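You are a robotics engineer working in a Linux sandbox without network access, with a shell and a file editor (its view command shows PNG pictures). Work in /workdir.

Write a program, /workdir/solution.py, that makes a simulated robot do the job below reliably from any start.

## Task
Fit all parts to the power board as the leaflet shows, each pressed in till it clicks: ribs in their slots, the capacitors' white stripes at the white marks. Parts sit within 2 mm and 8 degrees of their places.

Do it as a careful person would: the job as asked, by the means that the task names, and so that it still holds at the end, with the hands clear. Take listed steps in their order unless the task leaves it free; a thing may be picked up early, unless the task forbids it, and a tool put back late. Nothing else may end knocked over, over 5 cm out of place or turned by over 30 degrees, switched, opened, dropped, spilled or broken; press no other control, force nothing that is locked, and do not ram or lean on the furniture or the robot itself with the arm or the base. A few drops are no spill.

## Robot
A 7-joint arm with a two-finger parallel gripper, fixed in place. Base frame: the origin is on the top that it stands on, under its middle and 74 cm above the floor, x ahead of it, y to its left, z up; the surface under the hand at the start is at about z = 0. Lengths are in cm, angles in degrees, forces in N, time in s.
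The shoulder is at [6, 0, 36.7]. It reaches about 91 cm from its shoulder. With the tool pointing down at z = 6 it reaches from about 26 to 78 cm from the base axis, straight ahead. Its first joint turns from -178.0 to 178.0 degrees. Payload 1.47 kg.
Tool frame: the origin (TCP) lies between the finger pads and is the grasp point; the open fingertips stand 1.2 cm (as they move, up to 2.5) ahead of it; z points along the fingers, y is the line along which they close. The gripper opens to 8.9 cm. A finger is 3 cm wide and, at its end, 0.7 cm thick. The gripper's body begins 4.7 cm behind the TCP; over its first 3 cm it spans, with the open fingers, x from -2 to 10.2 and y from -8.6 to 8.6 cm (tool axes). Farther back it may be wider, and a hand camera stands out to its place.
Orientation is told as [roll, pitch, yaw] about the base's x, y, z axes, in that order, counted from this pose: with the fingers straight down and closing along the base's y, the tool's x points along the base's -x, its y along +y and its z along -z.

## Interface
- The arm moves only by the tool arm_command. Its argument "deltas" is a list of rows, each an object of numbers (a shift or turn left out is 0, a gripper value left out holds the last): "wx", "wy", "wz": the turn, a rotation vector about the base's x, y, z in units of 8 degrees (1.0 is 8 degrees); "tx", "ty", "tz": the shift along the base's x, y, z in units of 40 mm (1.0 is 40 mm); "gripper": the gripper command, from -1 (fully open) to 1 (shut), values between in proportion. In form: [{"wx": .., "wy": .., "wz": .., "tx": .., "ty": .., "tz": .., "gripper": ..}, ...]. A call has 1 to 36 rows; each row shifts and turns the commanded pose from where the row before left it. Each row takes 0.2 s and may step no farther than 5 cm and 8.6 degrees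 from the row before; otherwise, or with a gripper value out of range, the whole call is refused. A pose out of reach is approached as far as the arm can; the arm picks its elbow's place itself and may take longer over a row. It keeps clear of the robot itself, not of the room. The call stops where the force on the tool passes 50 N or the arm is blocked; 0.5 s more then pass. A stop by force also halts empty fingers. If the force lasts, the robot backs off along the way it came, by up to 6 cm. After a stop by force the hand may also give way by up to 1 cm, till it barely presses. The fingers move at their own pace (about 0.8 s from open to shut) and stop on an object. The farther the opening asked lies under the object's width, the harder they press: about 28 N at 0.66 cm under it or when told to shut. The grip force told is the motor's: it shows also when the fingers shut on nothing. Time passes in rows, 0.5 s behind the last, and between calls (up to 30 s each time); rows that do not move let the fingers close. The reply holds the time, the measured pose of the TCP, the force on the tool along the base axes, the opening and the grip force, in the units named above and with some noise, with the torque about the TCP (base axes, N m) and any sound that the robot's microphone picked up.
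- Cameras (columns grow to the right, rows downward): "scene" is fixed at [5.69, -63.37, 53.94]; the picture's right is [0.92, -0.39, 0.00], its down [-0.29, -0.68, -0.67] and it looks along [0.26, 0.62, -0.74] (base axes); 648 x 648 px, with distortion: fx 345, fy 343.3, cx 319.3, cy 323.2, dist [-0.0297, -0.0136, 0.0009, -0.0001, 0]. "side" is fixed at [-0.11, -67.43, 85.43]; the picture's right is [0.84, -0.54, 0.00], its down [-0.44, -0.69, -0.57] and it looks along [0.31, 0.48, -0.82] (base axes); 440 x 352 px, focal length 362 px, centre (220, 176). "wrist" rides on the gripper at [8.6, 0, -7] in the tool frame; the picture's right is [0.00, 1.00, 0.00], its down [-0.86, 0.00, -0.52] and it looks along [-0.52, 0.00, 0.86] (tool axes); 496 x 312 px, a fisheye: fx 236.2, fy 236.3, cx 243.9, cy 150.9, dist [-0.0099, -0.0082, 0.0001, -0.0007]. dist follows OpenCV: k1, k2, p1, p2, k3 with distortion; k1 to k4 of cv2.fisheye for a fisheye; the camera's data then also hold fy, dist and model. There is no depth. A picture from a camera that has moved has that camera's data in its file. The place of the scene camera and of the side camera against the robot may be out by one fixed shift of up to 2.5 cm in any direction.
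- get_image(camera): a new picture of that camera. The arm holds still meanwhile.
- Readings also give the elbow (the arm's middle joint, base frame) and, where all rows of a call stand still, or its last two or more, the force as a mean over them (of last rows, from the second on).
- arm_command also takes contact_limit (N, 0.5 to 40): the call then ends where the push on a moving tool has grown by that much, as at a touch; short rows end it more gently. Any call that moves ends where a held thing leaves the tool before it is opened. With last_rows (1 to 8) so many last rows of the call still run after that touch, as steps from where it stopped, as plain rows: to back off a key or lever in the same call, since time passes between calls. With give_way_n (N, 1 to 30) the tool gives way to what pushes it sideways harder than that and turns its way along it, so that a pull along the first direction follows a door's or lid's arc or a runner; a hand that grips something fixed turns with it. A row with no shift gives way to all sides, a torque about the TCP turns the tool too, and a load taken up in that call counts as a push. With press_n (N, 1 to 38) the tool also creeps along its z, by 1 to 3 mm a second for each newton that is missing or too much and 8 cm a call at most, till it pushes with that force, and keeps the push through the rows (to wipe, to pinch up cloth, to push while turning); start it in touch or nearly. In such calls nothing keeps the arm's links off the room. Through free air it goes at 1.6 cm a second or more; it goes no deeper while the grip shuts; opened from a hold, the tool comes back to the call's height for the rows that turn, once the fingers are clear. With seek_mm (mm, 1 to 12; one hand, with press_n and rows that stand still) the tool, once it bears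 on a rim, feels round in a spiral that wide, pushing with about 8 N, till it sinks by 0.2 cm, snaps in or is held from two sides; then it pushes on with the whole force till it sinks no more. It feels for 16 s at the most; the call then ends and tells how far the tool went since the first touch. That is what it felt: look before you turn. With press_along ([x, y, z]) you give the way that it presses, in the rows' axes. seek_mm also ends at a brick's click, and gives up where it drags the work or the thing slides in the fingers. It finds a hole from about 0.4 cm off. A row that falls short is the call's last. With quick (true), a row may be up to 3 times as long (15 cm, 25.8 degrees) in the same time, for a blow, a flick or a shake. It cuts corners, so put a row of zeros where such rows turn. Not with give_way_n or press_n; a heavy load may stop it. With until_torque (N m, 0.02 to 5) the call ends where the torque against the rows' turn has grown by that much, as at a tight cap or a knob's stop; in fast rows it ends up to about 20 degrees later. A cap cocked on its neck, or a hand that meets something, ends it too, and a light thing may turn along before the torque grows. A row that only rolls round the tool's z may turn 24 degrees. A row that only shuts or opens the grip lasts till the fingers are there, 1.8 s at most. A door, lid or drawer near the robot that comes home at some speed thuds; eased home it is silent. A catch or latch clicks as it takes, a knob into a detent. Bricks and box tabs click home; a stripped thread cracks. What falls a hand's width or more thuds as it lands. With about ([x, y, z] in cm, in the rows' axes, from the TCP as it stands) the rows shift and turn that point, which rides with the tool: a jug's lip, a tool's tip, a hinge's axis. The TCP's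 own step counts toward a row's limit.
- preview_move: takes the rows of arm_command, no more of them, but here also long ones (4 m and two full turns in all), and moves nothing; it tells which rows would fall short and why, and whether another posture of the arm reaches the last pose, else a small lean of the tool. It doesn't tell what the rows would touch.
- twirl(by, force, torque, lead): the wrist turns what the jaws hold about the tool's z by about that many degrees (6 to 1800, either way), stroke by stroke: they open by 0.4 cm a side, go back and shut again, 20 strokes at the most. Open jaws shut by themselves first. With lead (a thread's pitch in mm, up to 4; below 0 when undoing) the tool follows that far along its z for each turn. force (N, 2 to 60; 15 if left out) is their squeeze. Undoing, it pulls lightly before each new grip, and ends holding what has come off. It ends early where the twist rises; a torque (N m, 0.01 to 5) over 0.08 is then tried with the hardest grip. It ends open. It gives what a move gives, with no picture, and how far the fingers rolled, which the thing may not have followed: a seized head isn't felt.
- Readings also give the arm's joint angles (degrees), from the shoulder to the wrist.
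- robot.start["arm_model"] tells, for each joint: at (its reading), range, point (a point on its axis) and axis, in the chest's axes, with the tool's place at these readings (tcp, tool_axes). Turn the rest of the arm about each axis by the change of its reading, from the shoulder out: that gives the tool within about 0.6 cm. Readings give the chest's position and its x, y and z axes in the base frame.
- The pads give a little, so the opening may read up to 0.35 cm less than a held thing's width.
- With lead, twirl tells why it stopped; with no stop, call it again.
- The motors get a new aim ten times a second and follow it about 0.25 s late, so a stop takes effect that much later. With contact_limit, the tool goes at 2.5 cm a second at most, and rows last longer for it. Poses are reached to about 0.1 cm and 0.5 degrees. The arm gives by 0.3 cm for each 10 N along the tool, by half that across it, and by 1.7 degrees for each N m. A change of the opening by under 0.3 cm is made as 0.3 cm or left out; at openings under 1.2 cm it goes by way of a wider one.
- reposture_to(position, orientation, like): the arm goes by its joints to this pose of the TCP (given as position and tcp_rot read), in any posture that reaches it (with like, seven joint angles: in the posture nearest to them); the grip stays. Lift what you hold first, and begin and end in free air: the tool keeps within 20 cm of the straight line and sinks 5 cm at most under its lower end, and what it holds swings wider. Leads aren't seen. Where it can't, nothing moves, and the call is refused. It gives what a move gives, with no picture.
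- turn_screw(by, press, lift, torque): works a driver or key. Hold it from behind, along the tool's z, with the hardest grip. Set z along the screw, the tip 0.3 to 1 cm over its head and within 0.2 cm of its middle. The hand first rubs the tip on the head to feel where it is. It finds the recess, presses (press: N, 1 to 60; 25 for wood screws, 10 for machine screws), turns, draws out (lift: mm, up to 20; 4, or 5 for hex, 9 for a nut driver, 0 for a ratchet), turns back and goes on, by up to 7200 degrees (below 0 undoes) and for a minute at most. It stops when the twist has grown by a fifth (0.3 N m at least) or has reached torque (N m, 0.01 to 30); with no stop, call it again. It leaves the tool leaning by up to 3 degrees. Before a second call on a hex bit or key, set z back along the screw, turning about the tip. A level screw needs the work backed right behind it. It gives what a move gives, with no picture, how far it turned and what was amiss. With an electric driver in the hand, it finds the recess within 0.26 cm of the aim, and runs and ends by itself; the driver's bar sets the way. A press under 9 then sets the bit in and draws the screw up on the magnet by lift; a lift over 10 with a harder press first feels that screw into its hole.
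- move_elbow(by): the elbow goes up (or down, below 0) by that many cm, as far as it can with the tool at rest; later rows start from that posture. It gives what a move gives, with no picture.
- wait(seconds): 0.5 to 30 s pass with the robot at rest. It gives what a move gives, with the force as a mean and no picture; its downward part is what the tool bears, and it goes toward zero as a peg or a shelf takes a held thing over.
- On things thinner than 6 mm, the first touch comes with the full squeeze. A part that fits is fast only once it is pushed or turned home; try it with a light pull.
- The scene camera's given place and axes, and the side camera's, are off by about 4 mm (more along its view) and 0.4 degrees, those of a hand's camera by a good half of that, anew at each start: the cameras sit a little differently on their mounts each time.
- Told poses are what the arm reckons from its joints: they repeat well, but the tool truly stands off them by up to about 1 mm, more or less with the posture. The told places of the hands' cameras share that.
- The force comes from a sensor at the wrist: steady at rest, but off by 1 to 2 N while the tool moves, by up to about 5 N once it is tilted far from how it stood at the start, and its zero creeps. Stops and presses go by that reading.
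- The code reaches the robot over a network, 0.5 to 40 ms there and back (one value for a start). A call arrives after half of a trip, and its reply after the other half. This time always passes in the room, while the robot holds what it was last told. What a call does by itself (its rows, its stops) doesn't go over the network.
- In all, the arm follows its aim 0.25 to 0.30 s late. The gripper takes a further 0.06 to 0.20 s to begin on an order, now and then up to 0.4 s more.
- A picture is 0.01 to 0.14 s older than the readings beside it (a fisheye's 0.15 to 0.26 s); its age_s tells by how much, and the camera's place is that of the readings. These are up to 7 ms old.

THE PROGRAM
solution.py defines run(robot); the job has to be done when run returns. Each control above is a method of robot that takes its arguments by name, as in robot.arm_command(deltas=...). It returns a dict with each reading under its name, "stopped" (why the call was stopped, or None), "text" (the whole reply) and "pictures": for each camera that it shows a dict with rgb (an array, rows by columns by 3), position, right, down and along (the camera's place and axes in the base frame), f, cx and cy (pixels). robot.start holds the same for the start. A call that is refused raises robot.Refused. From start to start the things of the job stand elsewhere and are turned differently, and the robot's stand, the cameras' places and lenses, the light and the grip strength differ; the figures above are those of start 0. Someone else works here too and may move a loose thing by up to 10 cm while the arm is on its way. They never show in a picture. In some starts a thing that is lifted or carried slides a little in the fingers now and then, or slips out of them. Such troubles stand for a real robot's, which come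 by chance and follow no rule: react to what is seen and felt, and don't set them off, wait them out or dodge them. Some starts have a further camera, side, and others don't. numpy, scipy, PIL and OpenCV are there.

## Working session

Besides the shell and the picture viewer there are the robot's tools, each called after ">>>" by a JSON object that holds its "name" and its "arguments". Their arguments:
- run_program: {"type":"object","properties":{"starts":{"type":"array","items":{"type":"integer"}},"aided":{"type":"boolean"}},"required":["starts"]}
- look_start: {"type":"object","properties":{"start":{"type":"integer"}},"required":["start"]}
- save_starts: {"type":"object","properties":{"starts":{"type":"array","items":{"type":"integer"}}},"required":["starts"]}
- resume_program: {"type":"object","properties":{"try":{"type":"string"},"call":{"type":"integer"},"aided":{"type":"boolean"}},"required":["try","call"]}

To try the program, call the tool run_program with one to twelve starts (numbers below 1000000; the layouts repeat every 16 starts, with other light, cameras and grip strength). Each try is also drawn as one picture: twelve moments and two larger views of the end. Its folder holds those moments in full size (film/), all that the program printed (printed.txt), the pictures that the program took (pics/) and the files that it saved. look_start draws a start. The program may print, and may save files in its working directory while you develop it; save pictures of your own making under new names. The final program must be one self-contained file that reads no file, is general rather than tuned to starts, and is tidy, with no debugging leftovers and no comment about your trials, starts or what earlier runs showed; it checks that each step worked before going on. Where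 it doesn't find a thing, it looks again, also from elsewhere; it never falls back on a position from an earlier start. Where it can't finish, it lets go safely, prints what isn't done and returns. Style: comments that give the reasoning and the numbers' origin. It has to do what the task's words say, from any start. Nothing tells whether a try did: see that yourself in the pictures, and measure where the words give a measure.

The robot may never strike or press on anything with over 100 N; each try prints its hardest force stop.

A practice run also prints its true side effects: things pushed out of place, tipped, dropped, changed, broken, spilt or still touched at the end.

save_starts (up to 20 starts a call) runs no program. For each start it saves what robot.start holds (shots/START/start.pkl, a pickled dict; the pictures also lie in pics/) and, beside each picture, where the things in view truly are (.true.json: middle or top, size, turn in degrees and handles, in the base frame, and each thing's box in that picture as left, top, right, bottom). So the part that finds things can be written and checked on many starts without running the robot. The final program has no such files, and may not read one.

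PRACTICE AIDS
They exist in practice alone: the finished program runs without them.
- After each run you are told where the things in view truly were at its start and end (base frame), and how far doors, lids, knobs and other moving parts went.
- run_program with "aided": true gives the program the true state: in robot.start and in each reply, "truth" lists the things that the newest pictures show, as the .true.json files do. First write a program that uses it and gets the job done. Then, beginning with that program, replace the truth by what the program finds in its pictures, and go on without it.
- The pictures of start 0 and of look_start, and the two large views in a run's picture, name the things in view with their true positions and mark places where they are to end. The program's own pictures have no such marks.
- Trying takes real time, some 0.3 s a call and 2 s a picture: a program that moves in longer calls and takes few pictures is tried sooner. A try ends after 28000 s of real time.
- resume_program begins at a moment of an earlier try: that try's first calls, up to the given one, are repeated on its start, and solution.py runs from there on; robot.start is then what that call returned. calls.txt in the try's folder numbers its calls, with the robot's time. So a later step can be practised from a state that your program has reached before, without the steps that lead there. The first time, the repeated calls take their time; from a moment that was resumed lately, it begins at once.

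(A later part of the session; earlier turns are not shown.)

```bash
cd /workdir; cat dev/src/50_bench.py dev/src/55_plan.py
```

```text
# ---------------------------------------------------------------------------- bench

# The robot's own stand, its foot and the pole on the stand (from the scene camera).
STAND = [box((-15, 13), (-14, 20), (0, 10), BLACK), tube(6, 0, (0, 30), 7.5, WHITE), tube(-12, 17, (0, 90), 6, BLACK)]
# Places to look over, in the board's frame: along it, and further round where that isn't enough.
ALONG = [(-30, 3, 0), (-11, -7, 0), (11, -7, 0), (30, 3, 0)]
ROUND = [(38, 14, 0), (25, -22, 0), (0, -25, 0), (-30, -22, 0), (-38, 16, 0)]


class Goal:
    """Where a part is to go: on the table or into a fixture's socket. final: to be pressed home."""

    def __init__(self, T, cost=0.0, fixture=None, socket=None, final=False):
        self.T, self.cost, self.fixture, self.socket, self.final = T, cost, fixture, socket, final


class Bench:
    """What is known of the table and the things on it."""

    def __init__(self, arm, eye):
        self.arm, self.eye = arm, eye
        self.places, self.leaflets, self.wall = {}, [], []
        self.parts, self.blobs, self.examined = [], [], []
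        self.table = self.bare = None       # masks over PLAN

    def solids(self, without=None):
        """What may hide a thing in a picture."""
        fixtures = [moved(fixture.solids, T) for fixture, T in self.places.items() if fixture is not without]
        parts = [moved(part.kind.solids, part.T) for part in self.parts if part is not without]
        return sum(fixtures + parts, STAND[:1] + self.leaflets)

    def room(self, without=()):
        """What the hand must keep clear of. Till the leaflets are found they may be anywhere."""
        if not self.wall:
            return Room(STAND + [tube(6, 0, (0, 27), 95, WHITE)])
        fixtures = [moved(fixture.hull, T) for fixture, T in self.places.items()]
        parts = [moved(part.kind.solids, part.T) for part in self.parts if part not in without]
        # Over the board's own green and black, a faint blob is as a rule only the board.
        blobs = [blob.solid for blob in self.blobs if blob.real and blob not in without
                 and (blob.strength > 0.45 or not self.over_board(blob.place))]
        return Room(sum(fixtures + parts, STAND + self.leaflets + self.wall + blobs))

    def over_board(self, place):
        return np.all(np.abs(carry(inverse(self.places[BOARD]), place)[:2]) < (13.4, 8.1))

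    def loose(self):
        return [part for part in self.parts if not part.socket]

    def nest_at(self, place, kinds):
        """The nest or socket at a place, for one of these kinds, or None."""
        nests = (Goal(T @ socket.seat, 0, fixture, socket) for fixture, T in self.places.items()
                 for socket in fixture.sockets if socket.kind in kinds)
        return next((nest for nest in nests if across(nest.T[:3, 3], place) < 1.3), None)

    def find_board(self):
        """Swing round the robot, nearest first, till a picture shows the board."""
        shoulder, room = self.arm.chain.shoulder, self.room()
        here = heading(self.arm.tool[:3, 3] - shoulder)
        for radius in (38, 52):
            for azimuth in sorted(range(-105, 106, 35), key=lambda a: abs(a - here)):
                place = shoulder * [1, 1, 0] + turn(Z, azimuth) @ X * radius
                view = self.eye.overlook(place, room, furthest=48)
                view.gain = TABLE[1] / np.percentile(view.rgb[..., 1], 70)
                board, _, agreement = find_fixture(BOARD, [view], across(PLAN, place) < 28)
                if agreement > 0.38:        # the board gives 0.5 and more, other things under 0.3
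                    self.eye.gain = table_gain([view], board)
                    return board
        raise Trouble("the board isn't to be seen")

    def overlook(self, board, places):
        places, room = carry(board, places), self.room()
        if across(places[0], self.arm.tool[:3, 3]) > across(places[-1], self.arm.tool[:3, 3]):
            places = places[::-1]
        return [self.eye.overlook(place, room) for place in places]

    def survey(self):
        """Find the board, the leaflets, the blocks and where parts seem to be. The camera's
        mount is measured now, while the board is bare and so just like its model."""
        board = self.find_board()
        views = self.overlook(board, ALONG)
        self.eye.gain = table_gain(views, board)
        for view in views:
            view.gain = self.eye.gain
        nearest = sorted(views, key=lambda view: apart(view.T, board)[0])[:2]
        self.places[BOARD] = board = levelled(fit_fixture(BOARD, nearest, board)[0].T)
        leaflets = [T for T, contrast in find_leaflets(views, board) if contrast > 0.2]
        self.leaflets = [solid for T in leaflets for solid in moved(LEAFLET, T)]
        # The leaflets stand with their backs to a wall.
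        back = max([carry(inverse(board), T[:3, 3])[1] for T in leaflets] + [12]) + 19.5
        self.wall = moved([box(110, (back, back + 8), (0, 90), WHITE)], board)
        blocks = self.take_stock(views)
        close, room = [], self.room()
        for x in (-5, 5, 5, -5):
            close.append(self.eye.look_at(carry(board, (x, 0, 3)), room, close, distances=(22, 27)))
        self.places[BOARD] = self.eye.calibrate(close, board, self.solids(without=BOARD))
        for view in views + close:
            view.T = view.told @ self.eye.mount
        self.blobs = self.sightings(views + close, board[:3, 3], 55)
        for block in blocks:
            self.examine_block(block)

    def search(self):
        """Look over the whole table again, for something that isn't where it was or is missing."""
        for block in self.take_stock(self.overlook(self.places[BOARD], ALONG + ROUND)):
            self.examine_block(block)

    def take_stock(self, views):
        """Find the table, blobs and blocks in views from above; gives the blocks in new places."""
        board, fresh = self.places[BOARD], []
        x, y, _ = np.moveaxis(carry(inverse(board), PLAN), -1, 0)
        beside = (np.abs(x) < 45) & (y > -28) & (y < 18) & ((np.abs(x) > 18) | (y < -13))
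        for block in (RING_BLOCK, CARD_BLOCK):
            T, likeness, agreement = find_fixture(block, views, beside, self.solids(without=block))
            known = block in self.places and np.all(np.less(apart(T, self.places[block]), (0.6, 3)))
            if likeness + agreement > 0.65 and not known:
                self.places[block] = T
                fresh.insert(0, block)
            if block in self.places:
                beside &= across(PLAN, self.places[block][:3, 3]) > 12
        self.map_table(views)
        self.blobs, self.examined = self.sightings(views, board[:3, 3], 55), []
        return fresh

    def map_table(self, views):
        """Bare table has the table's hue, in light or shade; the table is the hull of that."""
        plan, seen = plan_view(views, 0)
        ratio = np.log((blur(plan, 1) + 1) / TABLE)
        self.bare = ~grow(~(seen & (np.ptp(ratio, axis=-1) < 0.12) & (np.abs(ratio.mean(-1) + 0.2) < 0.6)), 2)
        regions, _ = ndimage.label(self.bare)
        sizes = np.bincount(regions.ravel()) * PLAN_CELL ** 2
        self.bare &= sizes[regions] > 150
        self.table = np.zeros(self.bare.shape, np.uint8)
        if self.bare.any():
            cv2.fillConvexPoly(self.table, cv2.convexHull(cv2.findNonZero(np.uint8(self.bare))), 1)

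    def sightings(self, views, centre, radius):
        def unreadable(hue):
            return self.leaflets + (moved(BOARD.frame, self.places[BOARD]) if hue == "black" else [])

        return [blob for blob in sightings(views, self.solids(), unreadable, centre, radius)
                if across(blob.place, centre) < radius - 1
                and self.table[tuple(np.clip((blob.place[:2] + PLAN_SPAN) / PLAN_CELL, 0, len(PLAN) - 1).astype(int))]]

    def examine_block(self, block):
        views, room, centre = [], self.room(), carry(self.places[block], 2 * Z)
        for _ in range(3):
            views.append(self.eye.look_at(centre, room, views, distances=(21, 26, 31)))
        self.places[block] = levelled(fit_fixture(block, views, self.places[block], self.solids(without=block))[0].T)
        self.digest(views, centre, 14)
        self.places[block] = levelled(fit_fixture(block, views, self.places[block], self.solids(without=block))[0].T)
        for part in self.loose():
            if block is CARD_BLOCK and across(part.T[:3, 3], centre) < 9 and part.sure and lean(part.T[:3, 2]) < 1:
                part.studied = True

    def examine(self, place):
        """Look at a place from three sides, and from more while a part there is in doubt."""
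        self.examined.append(place)
        views, room, ends = [], self.room(), ()
        for count in range(1, 7):
            views.append(self.eye.look_at(place, room, views, sides=ends, within=44))
            if count >= 3:
                self.digest(views[-4:], place, 9)
                there = [part for part in self.loose() if across(part.T[:3, 3], place) < 2.5]
                unknown = [blob for blob in self.blobs if blob.real and across(blob.place, place) < 2.5]
                if all(part.sure for part in there) and (there or not unknown or count > 3):
                    break
                # Which way round a part lies shows best at its ends.
                ends = [sign * part.T[:3, 2] for part in there if lean(part.T[:3, 2]) > 45 for sign in (-1, 1)]
        for part in there:
            part.studied = True
            if part.kind is CAPACITOR and lean(part.T[:3, 2]) < 20:
                part.T = self.read_stripe(part)

    def read_stripe(self, part):
        """An upright capacitor's pose, with its turn taken from a picture that faces the stripe."""
        facing, views = part.T[:3, :3] @ unit(Z - Y), []
        spinning = belief([0.3, 0.3, 0.3, 0.05, 0.05, 30], part.T[:3, :3])
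        starts = [part.T @ pose(yaw=yaw) for yaw in (0, -25, 25)]
        for _ in range(3):
            views.append(self.eye.look_at(part.T[:3, 3], self.room(), views, sides=[facing], within=18))
            matches = watching(views[-1:], CAPACITOR, part.T, self.solids(without=part), 0.05, 0.5)
            fit = min((align(matches, T, CLOSING_IN[1:], (T, spinning)) for T in starts), key=lambda fit: fit.left)
            if fit.share < FITS:
                return pose(part.T[:3, 3], fit.T[:3, :3])
        raise Trouble("the capacitor's stripe can't be made out")

    def digest(self, views, centre, radius):
        """Bring what is known round a place up to date with close views of it."""
        for part in self.loose():
            if across(part.T[:3, 3], centre) < radius - 1:
                fit = self.refit(part, views, 0.5) if part.sure else None
                if fit is None or fit.share > FITS and fit.shown > 4 or apart(fit.T, part.T)[0] > 0.7:
                    self.parts.remove(part)
                elif fit.share < FITS:
                    part.T = fit.T
        tried = []
        for _ in range(3):
            blobs, found = self.sightings(views, centre, radius), []
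            for blob in blobs:
                blob.real = blob.strength > (0.36 if blob.hue == "black" else 0.15)     # seen close, parts give more
                if blob.real and all(across(blob.place, place) > 2 for place in tried):
                    part = self.make_out(blob, views)
                    tried.append(blob.place if part is None else part.T[:3, 3])
                    if part is not None:
                        self.parts.append(part)
                        found.append(part)
            for part in found:      # each fits better once its neighbours are known
                part.T = self.refit(part, views, 0.3).T
            if not found:
                break
        self.blobs = blobs + [blob for blob in self.blobs if across(blob.place, centre) > radius - 1
                              and all(across(blob.place, part.T[:3, 3]) > 2 for part in self.loose())]

    def make_out(self, blob, views):
        """The part that a blob is, or None. A nest there says what to try first."""
        kinds, others = [kind for kind in KINDS if kind.hue == blob.hue], self.solids()
        views = [view for view in views if view.inside(view.project(blob.place), 25)]
        if len(views) < 2:
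            return None
        nest = self.nest_at(blob.place, kinds)
        readings = [recognise(views, [nest.socket.kind], [(nest.socket.kind, nest.T)], others)] if nest else []
        for way in (Outline, Match):
            if not any(share < FITS for _, share in readings):
                readings.append(recognise(views, kinds, rough_guesses(views, kinds, blob.place, others, way), others))
        part, share = min(readings, key=lambda reading: reading[1])
        apart_from_all = all(apart(part.T, other.T)[0] > 1.2 for other in self.parts)
        return part if share < FITS + 0.07 and apart_from_all else None

    def refit(self, part, views, doubt):
        """Fit a part that is within about doubt cm of its pose; level, if it rests flat."""
        matches = watching(views, part.kind, part.T, self.solids(without=part), 0.06, doubt + 0.2)
        prior = belief(doubt * np.array([1, 1, 1, 15, 15, 15]))
        if not matches:
            return Fit(part.T, 0 * prior, np.zeros(6))
        fit = align(matches, part.T, (1, 1, 0.5, 0, 0, 0), (part.T, prior))
        nest = self.nest_at(fit.T[:3, 3], [part.kind])
        level = steadied(part.kind, fit.T, nest.socket.floor[2, 3] if nest else 0)
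        return fit if level is None else align(matches, level, (0, 0, 0), (level, FLAT + belief([1, 1, 1, 9, 9, 9])))

    def spots(self, room, count=3):
        """Places on the bare table, with room round them, that the arm reaches with ease."""
        free = self.bare & (room.height(PLAN) == 0)
        space = ndimage.distance_transform_edt(free) * PLAN_CELL
        costs = np.abs(across(PLAN, self.arm.chain.shoulder) - 46) / 10 + np.maximum(8 - space, 0) / 2
        costs += across(PLAN, self.places[BOARD][:3, 3]) / 40 + 100 * (space < 3.5)
        costs += np.maximum(carry(inverse(self.places[BOARD]), PLAN)[..., 1], 0) / 10     # towards the leaflets
        spots = []
        while len(spots) < count and costs.min() < 100:
            spots.append((PLAN.reshape(-1, 3)[costs.argmin()], costs.min()))
            costs[across(PLAN, spots[-1][0]) < 10] = 100
        return spots


# ------------------------------------------------------------------------- planning

@functools.lru_cache(maxsize=None)
def grasps_of(kind):
    """The ways to hold a kind of part: the tool's poses in its frame, the widths, and costs.

    Both pads must bear, well inside their edges, on the widest thing between them. A wide
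    patch near the part's middle holds best; pins and blades are a last resort.
    """
    points, found = skin(kind.solids, 0.2), []
    for closing, first, extra in ((X, Z, 0), (Z, X, 1.5), (Y, Z, 0))[:3 - (kind is CAPACITOR)]:
        for angle in range(0, 360, 15):
            ahead = turn(closing, angle) @ first
            R = np.array([np.cross(closing, ahead), closing, ahead]).T
            x, y, z = (points @ R).T
            for side, deep in itertools.product(np.linspace(-1.2, 1.2, 5), np.arange(-1.5, 2.2, 0.2)):
                within = np.minimum(np.minimum(1.5 - np.abs(x - side), deep - z), z - deep + 3.8)
                if within.max() < 0.2:
                    continue
                faces = y[within > -0.12].min(), y[within > -0.12].max()
                patches = [np.c_[x, z][(within > 0.15) & (np.abs(y - face) < 0.04)] for face in faces]
                if min(map(len, patches)) < 4:
                    continue
                hold, middles = min(np.sqrt(p.var(0).sum()) for p in patches), [p.mean(0) for p in patches]
                if hold > 0.22 and across(*middles) < 0.6:
                    width, middle = faces[1] - faces[0], np.mean(middles, 0)
                    G = pose(R @ (side, np.mean(faces), deep - tip_reach(width)), R)
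                    cost = extra + 0.6 / hold + 0.2 * np.linalg.norm(middle) + 0.4 * abs(side - middle[0])
                    found += [(G @ pose(yaw=flip), round(width, 1), cost) for flip in (0, 180)]
    return tuple(np.array(column) for column in zip(*found))


def roll_of(part):
    """The turn about its axis that brings a lying capacitor's y up."""
    return pose(yaw=heading(part.T[2, :2]) - 90 if part.kind is CAPACITOR else 0)


def grasps_on(part):
    """A capacitor is round: lying, it's held about level; on end, from any side."""
    G, widths, costs = grasps_of(part.kind)
    if part.kind is not CAPACITOR:
        return G, widths, costs
    if abs(part.T[2, 2]) < 0.9:
        spins = [(roll_of(part) @ pose(yaw=yaw), abs(yaw) / 20) for yaw in (0, -20, 20)]
    else:
        steep = G[:, 2, 2] * np.sign(part.T[2, 2]) < (-0.8 if part.T[2, 2] > 0 else -0.4)
        G, widths, costs = G[steep], widths[steep], costs[steep]
        spins = [(pose(yaw=yaw), 0) for yaw in range(0, 180, 15)]
    return (np.vstack([spin @ G for spin, _ in spins]), np.tile(widths, len(spins)),
            np.hstack([costs + extra for _, extra in spins]))


MARGINS, TIGHTNESS = (0, 0.1, 0.25, 0.4, 0.6), (1e3, 2.5, 0.9, 0.3, 0)      # cm, and what each costs


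def opening_for(width, margin):
    return width + 2 * margin + 0.3


def margins_at(room, tools, widths):
    """The widest margin that the hand keeps at each pose, opened by as much; 0 for none."""
    kept = np.zeros(len(tools))
    for width in np.unique(widths):
        left = np.flatnonzero(widths == width)
        for margin in MARGINS[1:]:
            left = left[room.takes_hand(tools[left], width, opening_for(width, margin), margin)]
            kept[left] = margin
    return kept


def way_out(tool):
    """The steepest way up along which the pads keep their distance from a part's sides."""
    return unit(Z - tool[2, 1] * tool[:3, 1])


class Move:
    """A grasp G (the tool in the part's frame) with its margin, and the goal that it serves."""

    def __init__(self, cost, part, G, width, margin, goal):
        self.cost, self.part, self.G, self.width, self.margin, self.goal = cost, part, G, width, margin, goal


class Planner:
    """Chooses grasps and goals. failed: tool poses at which a grasp has gone wrong."""

    def __init__(self, bench):
        self.bench, self.chain, self.failed = bench, bench.arm.chain, []

    def effort(self, tool, room):
        posture, cost = self.chain.best(tool, room, step=8.0)
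        if posture is not None and posture[3] > 130:    # a folded arm must also be able to rise
            cost = max(cost, self.chain.best(shifted(tool, 5 * Z), room, step=8.0)[1])
        return cost / 2

    def next_move(self, part, socket, without=()):
        """Into the socket if it stands upright; else stand it up; else lay it where that can be done."""
        room = self.bench.room(without=(part, *without))
        move = self.seat(part, socket, room) if lean(part.T[:3, 2]) < 20 else None
        if move is None:
            move = self.choose(part, self.stands(part, room), room, base=4)
        return self.lay_aside(part, room) if move is None or move.cost > 13 and self.lay_aside(part, room) else move

    def seat(self, part, socket, room):
        seat = self.bench.places[BOARD] @ socket.seat
        seats = [Goal(seat @ pose(yaw=yaw), 0, BOARD, socket, True) for yaw in (0, 180)[:1 + part.kind.twofold]]
        return self.choose(part, seats, room, steepest=31)

    def parkings(self, part, hold, origin):
        """Goals at which a part that is in the hand can be got rid of, its old place first."""
        room, grasp = self.bench.room(), (inverse(hold)[None], np.round([self.bench.arm.width], 1), np.zeros(1))
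        part.T = self.bench.arm.tool @ hold
        for goals in itertools.chain([[origin], self.stands(part, room)], self.beds(part, room)):
            move = self.choose(part, goals, room, grasps=grasp)
            if move:
                yield move.goal

    def lay_aside(self, part, room):
        moves = [self.choose(part, goals, room, base=8) for goals in self.beds(part, room)]
        return min(filter(None, moves), key=lambda move: move.cost, default=None)

    def stands(self, part, room):
        """Places to stand a part up. A capacitor is too unsteady on its pins without a ring round it."""
        if part.kind is not CAPACITOR:
            return [Goal(pose(spot + part.kind.half[2] * Z, yaw=yaw), cost / 2)
                    for spot, cost in self.bench.spots(room) for yaw in range(0, 360, 30)]
        goals = []
        for fixture, place in self.bench.places.items():
            for socket in fixture.sockets:
                seat = place @ socket.seat
                empty = room.height(seat[:3, 3], 1.0) < seat[2, 3] - 1 and across(seat[:3, 3], part.T[:3, 3]) > 1
                if socket.kind is CAPACITOR and empty:
                    above = min(self.effort(pose(seat[:3, 3] + 3 * Z, turn(Z, yaw) @ DOWN), room) for yaw in (0, 120, 240))
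                    cost = min(above, 5) + 4 * (fixture is BOARD)
                    goals += [Goal(seat @ pose(yaw=yaw), cost, fixture, socket) for yaw in range(0, 360, 24)]
        return goals

    def beds(self, part, room):
        """For each side that a part can lie on, places where a leaning hand can take it up."""
        spots, points = self.bench.spots(room), skin(part.kind.solids, 1.0)
        sides = [(turn(X, 90), 0), (turn(X, -90), 1.5 * (part.kind.rib is not None)), (turn(Y, 90), 1.5), (turn(Y, -90), 1.5)]
        for R, extra in sides[:2] if part.kind in (CHOKE, CONTROL, DRIVER) else sides:
            goals, height = [], -(points @ R[2]).min()
            for (spot, cost), yaw in itertools.product(spots, range(0, 360, 45)):
                T = pose(spot + height * Z, turn(Z, yaw) @ R)
                leaning = pose(spot + 3 * Z, turn(Z, heading(-T[:3, 2])) @ turn(Y, -58) @ DOWN)
                goals.append(Goal(T @ inverse(roll_of(part)), extra + cost / 2 + self.effort(leaning, room)))
            yield goals

    def choose(self, part, goals, room, steepest=70, base=0, grasps=None):
        """The cheapest move to one of the goals (which all lean alike), or None."""
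        if not goals:
            return None
        G, widths, costs = grasps or grasps_on(part)
        leans = [lean(-(T @ G)[:, :3, 2]) for T in (part.T, goals[0].T)]
        able = (leans[0] < 70) & (leans[1] < steepest) & (np.abs((part.T @ G)[:, 2, 1]) < 0.65)
        costs = base + costs + (leans[0] / 60) ** 2 + (leans[1] / 10 if steepest < 45 else (leans[1] / 45) ** 2)
        G, widths, costs = G[able], widths[able], costs[able]
        tools = part.T @ G
        margins = margins_at(room, tools, widths)
        for n in np.flatnonzero((margins > 0) & (np.abs(tools[:, 2, 1]) > 0.1)):
            path = line(tools[n], shifted(tools[n], 3 * way_out(tools[n])), 1.0)
            margins[n] = min(margins[n], margins_at(room, path, np.full(len(path), widths[n])).min())
        costs += np.interp(margins, MARGINS, TIGHTNESS)
        for tool in self.failed:
            near = np.linalg.norm(tools[:, :3, 3] - tool[:3, 3], axis=1) < 2.5
            costs += 2 * (near & (np.einsum("nij,ij->n", tools[:, :3, :3], tool[:3, :3]) > 2.88))
        # Grasps that point the same way cost the arm about the same.
        ways = np.unique(np.round(G[:, :3, :3], 2).reshape(-1, 9) + 0.0, axis=0, return_inverse=True)[1].ravel()
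        for way in np.unique(ways[margins > 0]):
            same = np.flatnonzero(ways == way)
            costs[same] += self.effort(tools[same[costs[same].argmin()]], room)
        best = Move(100, *[None] * 5)
        for goal in sorted(goals, key=lambda goal: goal.cost):
            left, tried = np.flatnonzero(costs + goal.cost < best.cost), set()
            totals = costs[left] + goal.cost + np.interp(margins_at(room, goal.T @ G[left], widths[left]), MARGINS, TIGHTNESS)
            for total, n in sorted(zip(totals, left)):
                if total < best.cost and ways[n] not in tried:
                    tried.add(ways[n])
                    total += self.effort(goal.T @ G[n], room)
                    if total < best.cost:
                        best = Move(total, part, G[n], widths[n], margins[n], goal)
        return best if best.part else None
```

```bash
cd /workdir; cat dev/src/60_hand.py dev/src/70_job.py
```

```text
# ------------------------------------------------------------------------- handling

class Hand:
    """Takes, carries, sets down and presses. hold: the held part's pose in the tool frame.
    origin: where it was taken from."""

    def __init__(self, bench):
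        self.bench, self.arm, self.eye = bench, bench.arm, bench.eye
        self.part = self.hold = self.width = self.origin = None

    def holds(self):
        return self.part is not None and self.arm.width > 0.5 * self.width

    def last_look(self, part):
        """The shift to where the part is seen from just over it; it may have been moved meanwhile."""
        view, others = self.eye.snap(), self.bench.solids(without=part)
        matches = watching([view], part.kind, part.T, others, 0.05, 0.6)
        if not matches:
            return 0 * Z
        fit = align(matches, part.T, CLOSING_IN, (part.T, UNTURNED))
        shift, aside = weighed(view, part.T[:3, 3], fit.T[:3, 3], np.diag([0.15, 0.15, 0.04]) ** 2)
        # A part in its place gives a share under 0.55 and lies under 0.4 aside. One that
        # has been found there again after such a doubt just shows badly from here.
        lenience = 0.15 * part.doubted
        if fit.share > 0.6 + lenience or fit.edges < 0.38 - lenience or aside > 0.45 + lenience:
            part.doubted += 1
            raise Moved("it isn't where it was")
        return shift * [1, 1, 0]

    def grasp(self, move):
        arm, bench, part = self.arm, self.bench, move.part
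        tool = part.T @ move.G
        tips = carry(tool, hand_points(2.0, 2.0)[0])[:, 2].min()
        rise = max(3, carry(part.T, part.kind.corners)[..., 2].max() + 1 - tips) * way_out(tool)
        arm.opening = opening_for(move.width, move.margin)
        arm.travel(shifted(tool, rise), bench.room())
        part.T = shifted(part.T, self.last_look(part))
        tool = part.T @ move.G
        arm.must(arm.glide(shifted(tool, 0.8 * rise), rest=1))
        part.studied = False
        if arm.glide(tool, pace=0.5, contact_limit=6, rest=1):
            raise Trouble("the fingers met something")
        arm.settle(tool)
        arm.set_opening(0)
        if abs(arm.width - move.width) > 0.3 + 0.03 * move.width:
            gripped = arm.width
            arm.set_opening(max(opening_for(move.width, move.margin), gripped + 0.4))
            raise Trouble(f"the grip is {gripped:.2f} wide, not {move.width:.2f}")
        # The pads centre it and square it up; what is off in their plane stays so.
        planned, axis = inverse(move.G), move.G[2, :3] * (part.kind is CAPACITOR)
        off = offset(inverse(arm.tool) @ part.T, planned)
        bench.parts.remove(part)
        self.part, self.width = part, arm.width
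        self.set_hold(nudged(planned, off * [1, 0, 1, 0, 1, 0] + np.r_[0, 0, 0, axis * (axis @ off[3:])]))

    def take(self, move):
        arm, part = self.arm, move.part
        self.grasp(move)
        self.origin = self.bench.nest_at(part.T[:3, 3], [part.kind]) or Goal(part.T)
        self.origin.T = part.T
        arm.must(arm.glide(shifted(arm.aim, 2.4 * Z), pace=0.4, contact_limit=14, rest=1))

    def set_hold(self, hold):
        self.hold, self.arm.load = hold, carry(hold, skin(self.part.kind.solids, 0.8))

    def check_hold(self, view):
        """See how the part sits in the fingers: it may have slid down or tipped in the pads' plane.
        A single picture easily mistakes how it's tipped, so only a clear gain counts for that."""
        if not self.holds():
            raise Trouble("it has slipped out")
        kind, tool = self.part.kind, self.arm.tool
        T, axes, up = tool @ self.hold, tool[:3, :3], way_out(tool)
        matches = watching([view], kind, T, self.bench.solids(), 0.05, 1.2)
        starts = [shifted(T, -slide * up) for slide in (0, 0.8)]
        fit = min((align(matches, start, CLOSING_IN, (start, UNTURNED)) for start in starts), key=lambda fit: fit.left)
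        tipped = align(matches, fit.T, CLOSING_IN, (fit.T, belief([0.5, 0.5, 0.5, 0.05, 15, 0.05], axes)))
        if apart(tipped.T, T)[1] > 7 and tipped.left < 0.8 * fit.left:
            fit = tipped
        for spread in (0.12, 0.4):      # as it was gripped, or slid any way between the pads
            shift, aside = weighed(view, T[:3, 3], fit.T[:3, 3], axes @ np.diag([spread, 0.02, spread]) ** 2 @ axes.T)
            if aside < 0.25 or shift @ up > 0:
                break
        if fit.share < FITS + 0.12:
            self.set_hold(inverse(tool) @ pose(T[:3, 3] + shift, fit.T[:3, :3] if fit is tipped else T[:3, :3]))
        return fit, tipped, aside

    def check_socket(self, view, goal):
        """The goal as this picture shows it, which cancels the arm's own error at this posture."""
        place, at = self.bench.places[goal.fixture], goal.socket.floor[:3, 3]
        near = Model(goal.fixture.frame + [solid for socket in goal.fixture.sockets
                                           if across(socket.floor[:3, 3], at) < 7.5 for solid in socket.solids])
        others = self.bench.solids(without=goal.fixture) + moved(self.part.kind.solids, self.arm.tool @ self.hold)
        match = Match(view, near, place, others, slack=0.5)
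        fit = align([match], place, CLOSING_IN[1:], (place, belief([0.15, 0.15, 0.03, 0.05, 0.05, 0.3])), True)
        if goal.fixture is not BOARD and fit.edges < 0.3:       # in its place it gives over 0.4
            raise Moved("the block isn't where it was")
        T = fit.T @ inverse(place) @ goal.T
        return shifted(goal.T, (T - goal.T)[:3, 3] * [1, 1, 0]), fit

    def approach(self, goal):
        """Bring the part down on its goal till it touches; gives the goal's pose as seen from there."""
        arm, room = self.arm, self.bench.room()
        rim = goal.socket.kind.depth if goal.socket else 0
        arm.travel(shifted(goal.T, (rim + 1.5) * Z) @ inverse(self.hold), room)
        for _ in range(3):
            view, before, arm.zero = self.eye.snap(), self.hold, arm.force
            self.check_hold(view)
            T = self.check_socket(view, goal)[0] if goal.socket else goal.T
            shift, tip = apart(self.hold, before)
            if shift < 0.3 and tip < 4:
                break
            arm.must(arm.glide(shifted(T, (rim + 1.5) * Z) @ inverse(self.hold), rest=1))
        if not room.takes_hand((T @ inverse(self.hold))[None], self.width, self.width + 0.3, 0)[0]:
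            raise Trouble("the way it sits in the fingers leaves them no room")
        over = shifted(T, (rim + 0.5) * Z) @ inverse(self.hold)
        if not arm.glide(over, pace=0.4, contact_limit=4, rest=1):
            arm.settle(over)
            arm.glide(shifted(arm.aim, -(rim + 1.3) * Z), pace=0.15, contact_limit=3)
        if not self.holds():
            raise Trouble("it has slipped out")
        return T

    def height_over(self, T):
        return (self.arm.tool @ self.hold)[2, 3] - T[2, 3]

    def works_in(self, T, force, width):
        """Whether a part that has touched a socket gets inside: pushed straight, else by feeling
        round, width mm wide. Inside, it rests on the catch, 0.5 to 0.6 over its seat."""
        arm, clicks, touched = self.arm, self.arm.clicks, self.height_over(T)
        arm.press(force)
        inside = arm.clicks > clicks or self.height_over(T) < min(touched - 0.3, 0.72)
        if not inside:
            sank = "sank" in (arm.press(force, seek_mm=width) or "")
            inside = arm.clicks > clicks or self.height_over(T) < (1.0 if sank else 0.72)
        arm.press(1)
        return inside

    def enter(self, goal):
        """Bring the part into its socket or nest, or on to the table; gives the goal's true pose.
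        A block stands loose, and a hard push or a wide spiral would drag it along."""
        arm, kind = self.arm, self.part.kind
        for force, width in ((14, 3), (14, 5), (14, 7)) if goal.final else ((6, 2), (6, 3), (6, 3)):
            T = self.approach(goal)
            if not goal.final and self.height_over(T) < 0.7 or goal.socket and self.works_in(T, force, width):
                return T
            arm.must(arm.glide(shifted(arm.aim, (kind.depth + 1 - self.height_over(T)) * Z), pace=0.5))
        raise Trouble("it doesn't go down there")

    def set_down(self, goal):
        part = self.part
        part.T = self.enter(goal)
        # What stands flat stays as it's put; a capacitor may lean in its nest, and anything may roll.
        part.studied = part.sure and goal.T[2, 2] > 0.99 and part.kind is not CAPACITOR
        part.doubted = 0
        self.let_go()

    def let_go(self):
        """Open as far as there is room, and rise."""
        arm = self.arm
        if self.part:
            margin = margins_at(self.bench.room(), arm.tool[None], np.round([arm.width], 1))[0]
            arm.set_opening(opening_for(arm.width, margin))
            self.bench.parts.append(self.part)
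        self.part = arm.load = None
        arm.glide(shifted(arm.aim, 3.5 * way_out(arm.tool)), pace=0.8, rest=1)

    def insert(self, goal):
        """Into the board's socket, and home. At 25 to 33 N a part slides in the grip; what
        needs more is pressed with the fingertips."""
        arm, part, clicks = self.arm, self.part, self.arm.clicks
        T = self.enter(goal)
        if arm.clicks == clicks:
            arm.bear_down(38, (T @ inverse(self.hold))[2, 3] - 0.15)
        part.T = self.bench.places[BOARD] @ goal.socket.seat
        self.let_go()
        if arm.clicks == clicks and not self.press_home(part):
            raise Trouble("it doesn't go home")
        part.socket = goal.socket

    def press_home(self, part):
        """Press on its top with the shut fingertips (a card's edge must lie across their seam).
        Tells whether it's home: it clicks, or its top is felt to be where it belongs."""
        arm, room, clicks = self.arm, self.bench.room(without=[part]), self.arm.clicks
        top = carry(part.T, part.kind.half[2] * Z)
        yaws = (90, 270, 60, 120, 240, 300) if part.kind in (CONTROL, DRIVER) else range(0, 360, 30)
        tools = np.array([pose(top + tip_reach(0) * Z, part.T[:3, :3] @ turn(Z, yaw) @ DOWN) for yaw in yaws])
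        costs = np.interp(margins_at(room, tools, np.zeros(len(tools))), MARGINS, TIGHTNESS)
        costs += [arm.chain.best(tool, room, arm.joints)[1] for tool in tools]
        tool = tools[costs.argmin()]
        arm.set_opening(0)
        arm.travel(shifted(tool, 1.8 * Z), self.bench.room())
        arm.settle(shifted(tool, 1.8 * Z))
        arm.zero = arm.force
        there = bool(arm.glide(shifted(arm.aim, -2.2 * Z), pace=0.2, contact_limit=3))
        if there:
            arm.bear_down(42, tool[2, 3] - 0.4)
        home = there and (arm.clicks > clicks or abs(arm.tool[2, 3] - tool[2, 3]) < 0.25)
        arm.glide(shifted(arm.aim, 3 * Z), pace=0.8, rest=1)
        return home

    def twist(self, move):
        """Turn a capacitor in its socket."""
        part = move.part
        self.grasp(move)
        part.T = pose(part.T[:3, 3], move.goal.T[:3, :3])
        self.arm.must(self.arm.follow(line(self.arm.aim, part.T @ inverse(self.hold), swing=2), rest=2))
        part.T = move.goal.T
        self.let_go()


# ------------------------------------------------------------------------------ job

REACH = 84      # no grasp is further than this from the base's axis


class Job:
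    def __init__(self, robot):
        self.arm = Arm(robot)
        self.bench = Bench(self.arm, Eye(self.arm))
        self.planner, self.hand = Planner(self.bench), Hand(self.bench)

    def examine(self, place):
        try:
            self.bench.examine(place)
        except Trouble as trouble:
            print("No close look:", trouble)

    def lead(self, kind):
        """The likeliest blob for a kind of part that hasn't been examined, or None."""
        bench, centre = self.bench, self.bench.places[BOARD][:3, 3]
        blobs = [blob for blob in bench.blobs if blob.hue == kind.hue and across(blob.place, 0 * Z) < REACH
                 and all(across(blob.place, place) > 3 for place in bench.examined)]
        return max(blobs, default=None,
                   key=lambda b: b.strength - across(b.place, centre) / 100 - max(b.place[2] - 3.5, 0) / 10)

    def choose(self, socket):
        """The best move towards filling a socket. It looks on while what it knows is awkward."""
        bench, kind, vain, searches = self.bench, socket.kind, 0, 0
        for _ in range(30):
            parts = [part for part in bench.loose() if part.kind is kind]
            moves = list(filter(None, (self.planner.next_move(part, socket) for part in parts)))
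            # What has fallen on the board is in the way, and goes first.
            move = min(moves, default=None,
                       key=lambda m: m.cost + 2 * (not m.part.sure) - 20 * bench.over_board(m.part.T[:3, 3]))
            missing = sum(s.kind is kind for s in BOARD.sockets) - sum(part.kind is kind for part in bench.parts)
            blob = self.lead(kind)
            if missing > 0 and blob and vain < 4 and (move is None or move.cost > 11 and blob.real):
                self.examine(blob.place)
                vain += sum(part.kind is kind for part in bench.loose()) <= len(parts)
            elif move and move.part.studied:
                return move
            elif move:
                move.part.studied = True
                self.examine(move.part.T[:3, 3])
            elif parts:
                return self.make_room(parts, socket)
            elif searches < 2:
                bench.search()
                vain, searches = 0, searches + 1
            else:
                break
        raise Trouble("it's nowhere to be seen")

    def make_room(self, parts, socket):
        """A move that takes a neighbour out of the way of one of these parts."""
        bench = self.bench
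        for part in parts:
            place = part.T[:3, 3]
            move = self.planner.next_move(part, socket, [b for b in bench.blobs if across(b.place, place) < 6])
            if move:
                return move
            for other in sorted(bench.loose(), key=lambda other: across(other.T[:3, 3], place))[1:]:
                if across(other.T[:3, 3], place) < 9 and self.planner.next_move(part, socket, [other]):
                    move = self.planner.lay_aside(other, bench.room(without=[other]))
                    if move:
                        return move
        self.examine(parts[0].T[:3, 3])
        raise Trouble("the fingers can't get at it")

    def fill(self, socket):
        """Move after move till the socket holds its part; gives that part."""
        hand, stuck = self.hand, 0
        for _ in range(20):
            move = None
            try:
                move = self.choose(socket)
                hand.take(move)
                if move.goal.final:
                    hand.insert(move.goal)
                    return move.part
                hand.set_down(move.goal)
            except Trouble as trouble:
                print(f"{socket.kind.name}: {trouble}")
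                stuck += move is None
                if stuck > 2:
                    break
                if move:
                    self.recover(move, isinstance(trouble, Moved))
        raise Trouble(f"the {socket.kind.name} can't be fitted")

    def empty_hand(self):
        """Put what is held where it's safe, let go, and rise."""
        arm, hand, part = self.arm, self.hand, self.hand.part
        if hand.holds():
            arm.glide(shifted(arm.tool, 2 * Z), pace=0.5, contact_limit=10, rest=1)
            for goal in itertools.islice(self.planner.parkings(part, hand.hold, hand.origin), 3):
                try:
                    hand.set_down(goal)
                except Trouble as trouble:
                    print("Can't put it there:", trouble)
                if not hand.holds():
                    break
            else:
                arm.glide(shifted(arm.tool, -arm.tool[2, 3] * Z), pace=0.5, contact_limit=3)
        if hand.part:
            part.T = arm.tool @ hand.hold
            part.T[2, 3] = self.bench.room().height(part.T[:3, 3]) + part.kind.half.min()
        hand.let_go()

    def recover(self, move, moved):
        """Empty the hand and look at what has become of the part; at the whole table,
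        if a block may have been moved."""
        bench, part, held = self.bench, move.part, self.hand.part
        touched = not part.studied
        if touched:
            self.planner.failed.append((self.hand.origin.T if held else part.T) @ move.G)
        self.empty_hand()
        part.sure, part.studied = part.sure and not touched, False
        self.examine(part.T[:3, 3])
        if moved and (held or part not in bench.parts and bench.nest_at(part.T[:3, 3], [part.kind])):
            bench.search()

    def align_stripe(self, part):
        """Check a seated capacitor's stripe against the mark, and turn it if it's over 3.5 degrees off."""
        bench, seat = self.bench, part.T
        for _ in range(4):
            try:
                part.T = bench.read_stripe(part)
                if apart(part.T, seat)[1] < 3.5:
                    return
                move = self.planner.seat(part, part.socket, bench.room(without=[part]))
                if move:
                    self.hand.twist(move)
            except Trouble as trouble:
                print("capacitor:", trouble)
                self.hand.let_go()

    def inspect(self):
        """See that every part is still home; feel for those that don't show it plainly."""
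        bench, views = self.bench, []
        for x in (-5, 5, 0):
            views.append(bench.eye.look_at(carry(bench.places[BOARD], (x, 0, 4)), bench.room(), views, distances=(22, 27)))
        for part in [part for part in bench.parts if part.socket]:
            fit = bench.refit(part, views, 0.3)
            if (fit.share > FITS + 0.15 or apart(fit.T, part.T)[0] > 0.3) and not self.hand.press_home(part):
                part.socket = None

    def run(self):
        self.bench.survey()
        for socket in BOARD.sockets:
            part = self.fill(socket)
            if part.kind is CAPACITOR:
                self.align_stripe(part)
        self.inspect()

    def finish(self):
        """Leave the hand empty and clear, and tell what isn't done."""
        self.empty_hand()
        self.arm.glide(shifted(self.arm.aim, 8 * Z))
        fitted = [part.socket for part in self.bench.parts]
        left = [socket.kind.name for socket in BOARD.sockets if socket not in fitted]
        print("Not fitted: " + ", ".join(left) if left else "All parts are fitted.")


def run(robot):
    job = Job(robot)
    try:
        job.run()
    except (Trouble, robot.Refused) as trouble:
        print("Stopped:", trouble)
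    job.finish()
```

```bash
cd /workdir; cat dev/xlog.py dev/lg.py dev/build.py; ls runs | tail -30; df -h . | tail -1
```

```text
import pickle, time, traceback, sys, builtins
np.set_printoptions(suppress=True,precision=2,linewidth=250)
LOG=[]; ST={'reply':{},'job':None,'truth':[],'t0':time.time(),'f':None}
def desc(T): return '%s%s'%(np.round(T[:3,3],2),np.round(Rotation.from_matrix(T[:3,:3]).as_euler('xyz',degrees=True),1))
def say(*a): builtins.print('%4.0f'%ST['reply'].get('time_s',0),*a,file=ST['f'],flush=True)
def print(*a): say('!!',*a); ST['bad']=ST.get('bad',0)+1
_note=Arm.note
def note(self,reply):
    ST['reply']={k:v for k,v in reply.items() if k not in('pictures','truth')}; _note(self,reply)
    h=[l for l in reply['text'].splitlines() if l.startswith('heard')]
    if h and ST['f']: say('   ',h[0])
Arm.note=note
def state():
    j=ST['job']; b=j.bench; h=j.hand
    return dict(places={f.name:T for f,T in b.places.items()},parts=[(p.kind.name,p.T.copy(),p.sure,p.socket and BOARD.sockets.index(p.socket)) for p in b.parts],
      blobs=[(x.hue,x.place,x.strength,x.real) for x in b.blobs],held=h.part and h.part.kind.name,hold=h.hold,mount=b.eye.mount,gain=b.eye.gain,leaflets=[s.T for s in b.leaflets],wall=b.wall and b.wall[0].T,tool=j.arm.tool,joints=j.arm.joints)
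def _logged(self):
    o=self.arm.robot.get_image(camera="wrist"); p=o["pictures"]["wrist"]; ST['truth']=o.get('truth',[])
    names=[f.name for f in traceback.extract_stack()[-8:-1] if f.name!='g']
    q=dict(p); q['rgb']=cv2.imencode('.png',p['rgb'])[1]
    LOG.append(('/'.join(names),q,ST['reply'],ST['truth'],state()))
    view=View(p,self.mount,self.gain); w=self.arm.width
    view.hand=moved(finger_solids(w,w)+bulk_solids(w)[:5],self.arm.tool); view.n=len(LOG)-1
    return view
Eye.snap=_logged
def terr(kind,T,axes=np.eye(3)):
    c=[t for t in ST['truth'] if t['name']==kind.name]
    if not c: return ''
    tr=min(c,key=lambda t:np.linalg.norm(T[:3,3]-t['centre'])); mid=carry(T,(0,.1*(kind.rib is not None),0))
    ya=(heading(T[:3,0])-tr['yaw']+180)%360-180
    if kind.twofold: ya=(ya+90)%180-90
    return 'ERR%s tilt %.0f/%d yaw %.0f'%((mid-tr['centre'])@axes,lean(T[:3,2]),tr['tilt'],ya)
def wrap(cls,name,before=None,after=None):
    f=getattr(cls,name)
    def g(self,*a,**k):
        s=before(self,*a,**k) if before else None
        r=f(self,*a,**k)
        if after: after(self,r,s,*a,**k)
        return r
    setattr(cls,name,g)
REF=True
def intool(h,first=False):
    c=[t for t in ST['truth'] if t['name']==h.part.kind.name]
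    if not c: return ''
    T=h.arm.tool@h.hold; tr=min(c,key=lambda t:np.linalg.norm(T[:3,3]-t['centre'])); p=carry(inverse(h.arm.tool),tr['centre'])
    if first: ST['p0']=p
    d=p-ST['p0']
    return 'SLID%s'%d if np.linalg.norm(d)>.3 else ''
def dm(m):
    t0,t1=m.part.T@m.G,m.goal.T@m.G
    return '%s at %s cost %.1f w %.1f mg %.2f lean %.0f->%.0f %s %s'%(m.part.kind.name,m.part.T[:3,3].round(0),m.cost,m.width,m.margin,lean(-t0[:3,2]),lean(-t1[:3,2]),m.goal.fixture.name[-10:] if m.goal.fixture else 'table%s'%m.goal.T[:2,3].round(0),'FINAL' if m.goal.final else 'up' if m.goal.T[2,2]>.9 else 'lying')
wrap(Hand,'grasp',lambda s,m:say('TAKE',dm(m)),lambda s,r,b,m:(REF and s.eye.snap(),say('  took #%d w %.2f grip %.0f'%(len(LOG)-1,s.arm.width,s.arm.grip),intool(s,True))))
wrap(Hand,'last_look',None,lambda s,r,b,p:say('  hover #%d moved %s'%(len(LOG)-1,r),terr(p.kind,shifted(p.T,r))))
def _ch(s,r,b,v):
    f,t,aside=r
    say('  hold #%d sh %.2f e %.2f aside %.2f tip %.0f gain %.2f d %s'%(v.n,f.share,f.edges,aside,apart(t.T,s.arm.tool@b)[1],t.left/max(f.left,1e-6),(offset(s.hold,b)*[1,1,1,57,57,57])[[0,2,4]]),terr(s.part.kind,s.arm.tool@s.hold),intool(s))
wrap(Hand,'check_hold',lambda s,v:s.hold,_ch)
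def _cs(s,r,b,v,g): say('  socket d %s e %.2f'%(r[0][:2,3]-g.T[:2,3],r[1].edges))
wrap(Hand,'check_socket',None,_cs)
def off():
    h=ST['job'].hand; a=h.arm
    return 'f %s off %s'%((a.force-a.zero).round(0),(a.tool@h.hold)[:3,3]-ST['T'][:3,3] if h.part else a.tool[:3,3])
def _ap(s,r,b,g): ST['T']=r; say('  touch',off(),'' if 'force on' in (s.arm.stopped or '') else (s.arm.stopped or 'no stop')[:60])
wrap(Hand,'approach',None,_ap)
def _pr(s,r,b,force,**k):
    if force>1: say('  seek %d'%k['seek_mm'] if k else '  press',off(),(r or 'None')[17:45])
wrap(Arm,'press',None,_pr)
_fo=Arm.follow
def follow(self,*a,**k):
    r=_fo(self,*a,**k)
    if ST.get('bear') is not None: ST['bear'].append((self.force-self.zero,self.tool))
    return r
Arm.follow=follow
def _b0(s,*a): ST['bear']=[]; return s.tool
def _b1(s,r,b,force,low):
    tr,ST['bear']=ST['bear'],None
    say('  bear','' if ST['job'].hand.part else 'TIP',' '.join('%.0f@%.2f'%(f[2],T[2,3]-low) for f,T in tr),'side N %.0f drift %.2f rot %.1f'%(max(np.hypot(*f[:2]) for f,T in tr),max(across(T[:3,3],b[:3,3]) for f,T in tr),max(apart(T,b)[1] for f,T in tr)))
wrap(Arm,'bear_down',_b0,_b1)
wrap(Hand,'let_go',lambda s:s.part and say('  let go at',(s.arm.tool@s.hold)[:3,3],'f',s.arm.force.round(0)))
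def _ex(s,r,b,place):
    say('EXAMINE',np.round(place),'#%d-%d'%(b,len(LOG)-1),' | '.join('%s%s %s'%(p.kind.name[:5],'' if p.sure else '?',terr(p.kind,p.T)) for p in s.loose() if across(p.T[:3,3],place)<3),[(x.hue[:3],round(float(x.strength),2)) for x in s.blobs if x.real and across(x.place,place)<8])
wrap(Bench,'examine',lambda s,p:len(LOG),_ex)
wrap(Bench,'read_stripe',None,lambda s,r,b,p:say('  stripe #%d turned %.1f'%(len(LOG)-1,apart(r,p.T)[1]),terr(p.kind,r)))
def _sv(s,r,b): say('SURVEY #%d'%len(LOG),'mount',desc(s.eye.mount),[desc(T) for T in s.places.values()],'leaf',[desc(x.T) for x in s.leaflets[1::2]],[p.kind.name[:3]+'?'*(not p.sure) for p in s.loose()],'real %.0f'%(time.time()-ST['t0']))
wrap(Bench,'survey',None,_sv); wrap(Bench,'search',None,_sv)
wrap(Hand,'press_home',None,lambda s,r,b,p:say('  press_home',p.kind.name,r))
def _in(s,r,b):
    for p in s.bench.parts:
        if p.socket: say('FINAL',p.kind.name,terr(p.kind,s.bench.places[BOARD]@p.socket.seat))
wrap(Job,'inspect',None,_in)
def _fill(s,r,b,so):
    if len(LOG)>800 or ST['reply']['time_s']>3600: raise RuntimeError('too long')
wrap(Job,'examine',None,_fill)
wrap(Job,'fill',lambda s,so:say('SOCKET',BOARD.sockets.index(so),so.kind.name,'real %.0f'%(time.time()-ST['t0'])))
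_init=Job.__init__
def init(s,robot): _init(s,robot); ST['job']=s
Job.__init__=init
_run=run
def run(robot):
    ST['f']=open('log.txt','w'); ST['t0']=time.time()
    try: _run(robot)
    except BaseException: say(traceback.format_exc()[-1500:]); builtins.print('CRASH')
    finally:
        j=ST['job']
        m='END fitted %d troubles %d sim %.0f real %.0f'%(sum(bool(p.socket) for p in j.bench.parts),ST.get('bad',0)-1,ST['reply']['time_s'],time.time()-ST['t0']); say(m); builtins.print(m)
        pickle.dump(LOG,open('log.pkl','wb')); pickle.dump((j.bench.bare,j.bench.table),open('table.pkl','wb'))
from t_util import *
from fake import Fake
KN={k.name:k for k in KINDS}
_c={}
def L(run):
    if run not in _c: _c[run]=pickle.load(open('/workdir/runs/%s/log.pkl'%run,'rb'))
    return _c[run]
def view(run,n,mount=None):
    tag,p,reply,truth,st=L(run)[n]; p=dict(p); p['rgb']=cv2.imdecode(p['rgb'],1)
    v=View(p,st['mount'] if mount is None else mount,st['gain']); w=reply['gripper_width']
    v.hand=moved(finger_solids(w,w)+bulk_solids(w)[:5],st['tool']); v.tag,v.truth,v.st,v.reply,v.n=tag,truth,st,reply,n
    return v
_r=None
def bench(run,n):
    st=L(run)[n][4]; r=Fake(0,st['joints']); a=Arm(r); e=Eye(a); b=Bench(a,e); e.gain,e.mount=st['gain'],st['mount']
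    a.tool=a.aim=st['tool']; a.width=L(run)[n][2]['gripper_width']
    b.places={f:st['places'][f.name] for f in(BOARD,RING_BLOCK,CARD_BLOCK) if f.name in st['places']}
    b.leaflets=[Solid(T,s.half,s.colour) for T,s in zip(st['leaflets'],LEAFLET*2)]; b.wall=[Solid(st['wall'],(110,4,45),WHITE)] if len(st['wall']) else []
    for name,T,sure,so in st['parts']:
        p=Part(KN[name],T,sure); p.socket=None if so is None else BOARD.sockets[so]; b.parts.append(p)
    for h,pl,s,real in st['blobs']:
        x=Blob(h,pl,s); x.real=real; b.blobs.append(x)
    try: b.bare,b.table=pickle.load(open('/workdir/runs/%s/table.pkl'%run,'rb'))
    except Exception: pass
    return b
def near(v,kind,T):
    c=[t for t in v.truth if t['name']==kind.name]
    return min(c,key=lambda t:np.linalg.norm(T[:3,3]-t['centre'])) if c else None
def mid(kind,T): return carry(T,(0,.1*(kind.rib is not None),0))
def trueT(v,kind,T):
    "T with the true centre (and true yaw if upright)"
    t=near(v,kind,T); R=T[:3,:3]
    if t['tilt']<=1:
        y=t['yaw']
        if kind.twofold and abs((heading(T[:3,0])-y+180)%360-180)>90: y+=180
        R=turn(Z,y)
    return pose(np.array(t['centre'])-R@(0,.1*(kind.rib is not None),0),R)
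def crop(v,c,r=60,sc=3):
    u,w=v.project(c).astype(int); im=cv2.copyMakeBorder(v.image.clip(0,255).astype(np.uint8),r,r,r,r,0)[max(w,0):max(w,0)+2*r,max(u,0):max(u,0)+2*r,::-1]
    return cv2.resize(im,None,fx=sc,fy=sc,interpolation=cv2.INTER_CUBIC)
def M(ims,cols=2,sc=1): mont(ims,'/workdir/v/m.png',cols,sc)
import glob,sys
src=''.join(open(f).read() for f in sorted(glob.glob('/workdir/dev/src/*.py')))
open('/workdir/dev/sol.py','w').write(src)
if len(sys.argv)>1:
    extra=''.join('\n\n'+open(f).read() for f in sys.argv[1:] if f!='final')
    open('/workdir/solution.py','w').write(src+extra)
009_start1
009_start12
009_start14
009_start2
009_start6
009_start9
010_start12
011_start1
011_start3
011_start6
011_start9
012_start1
012_start3
012_start6
012_start9
013_start1
013_start12
013_start6
014_start1
014_start12
014_start3
014_start6
015_start0
015_start10
015_start2
015_start3
015_start4
015_start5
015_start7
015_start8
/dev/vda        252G  3.3G   78G   4% /
```

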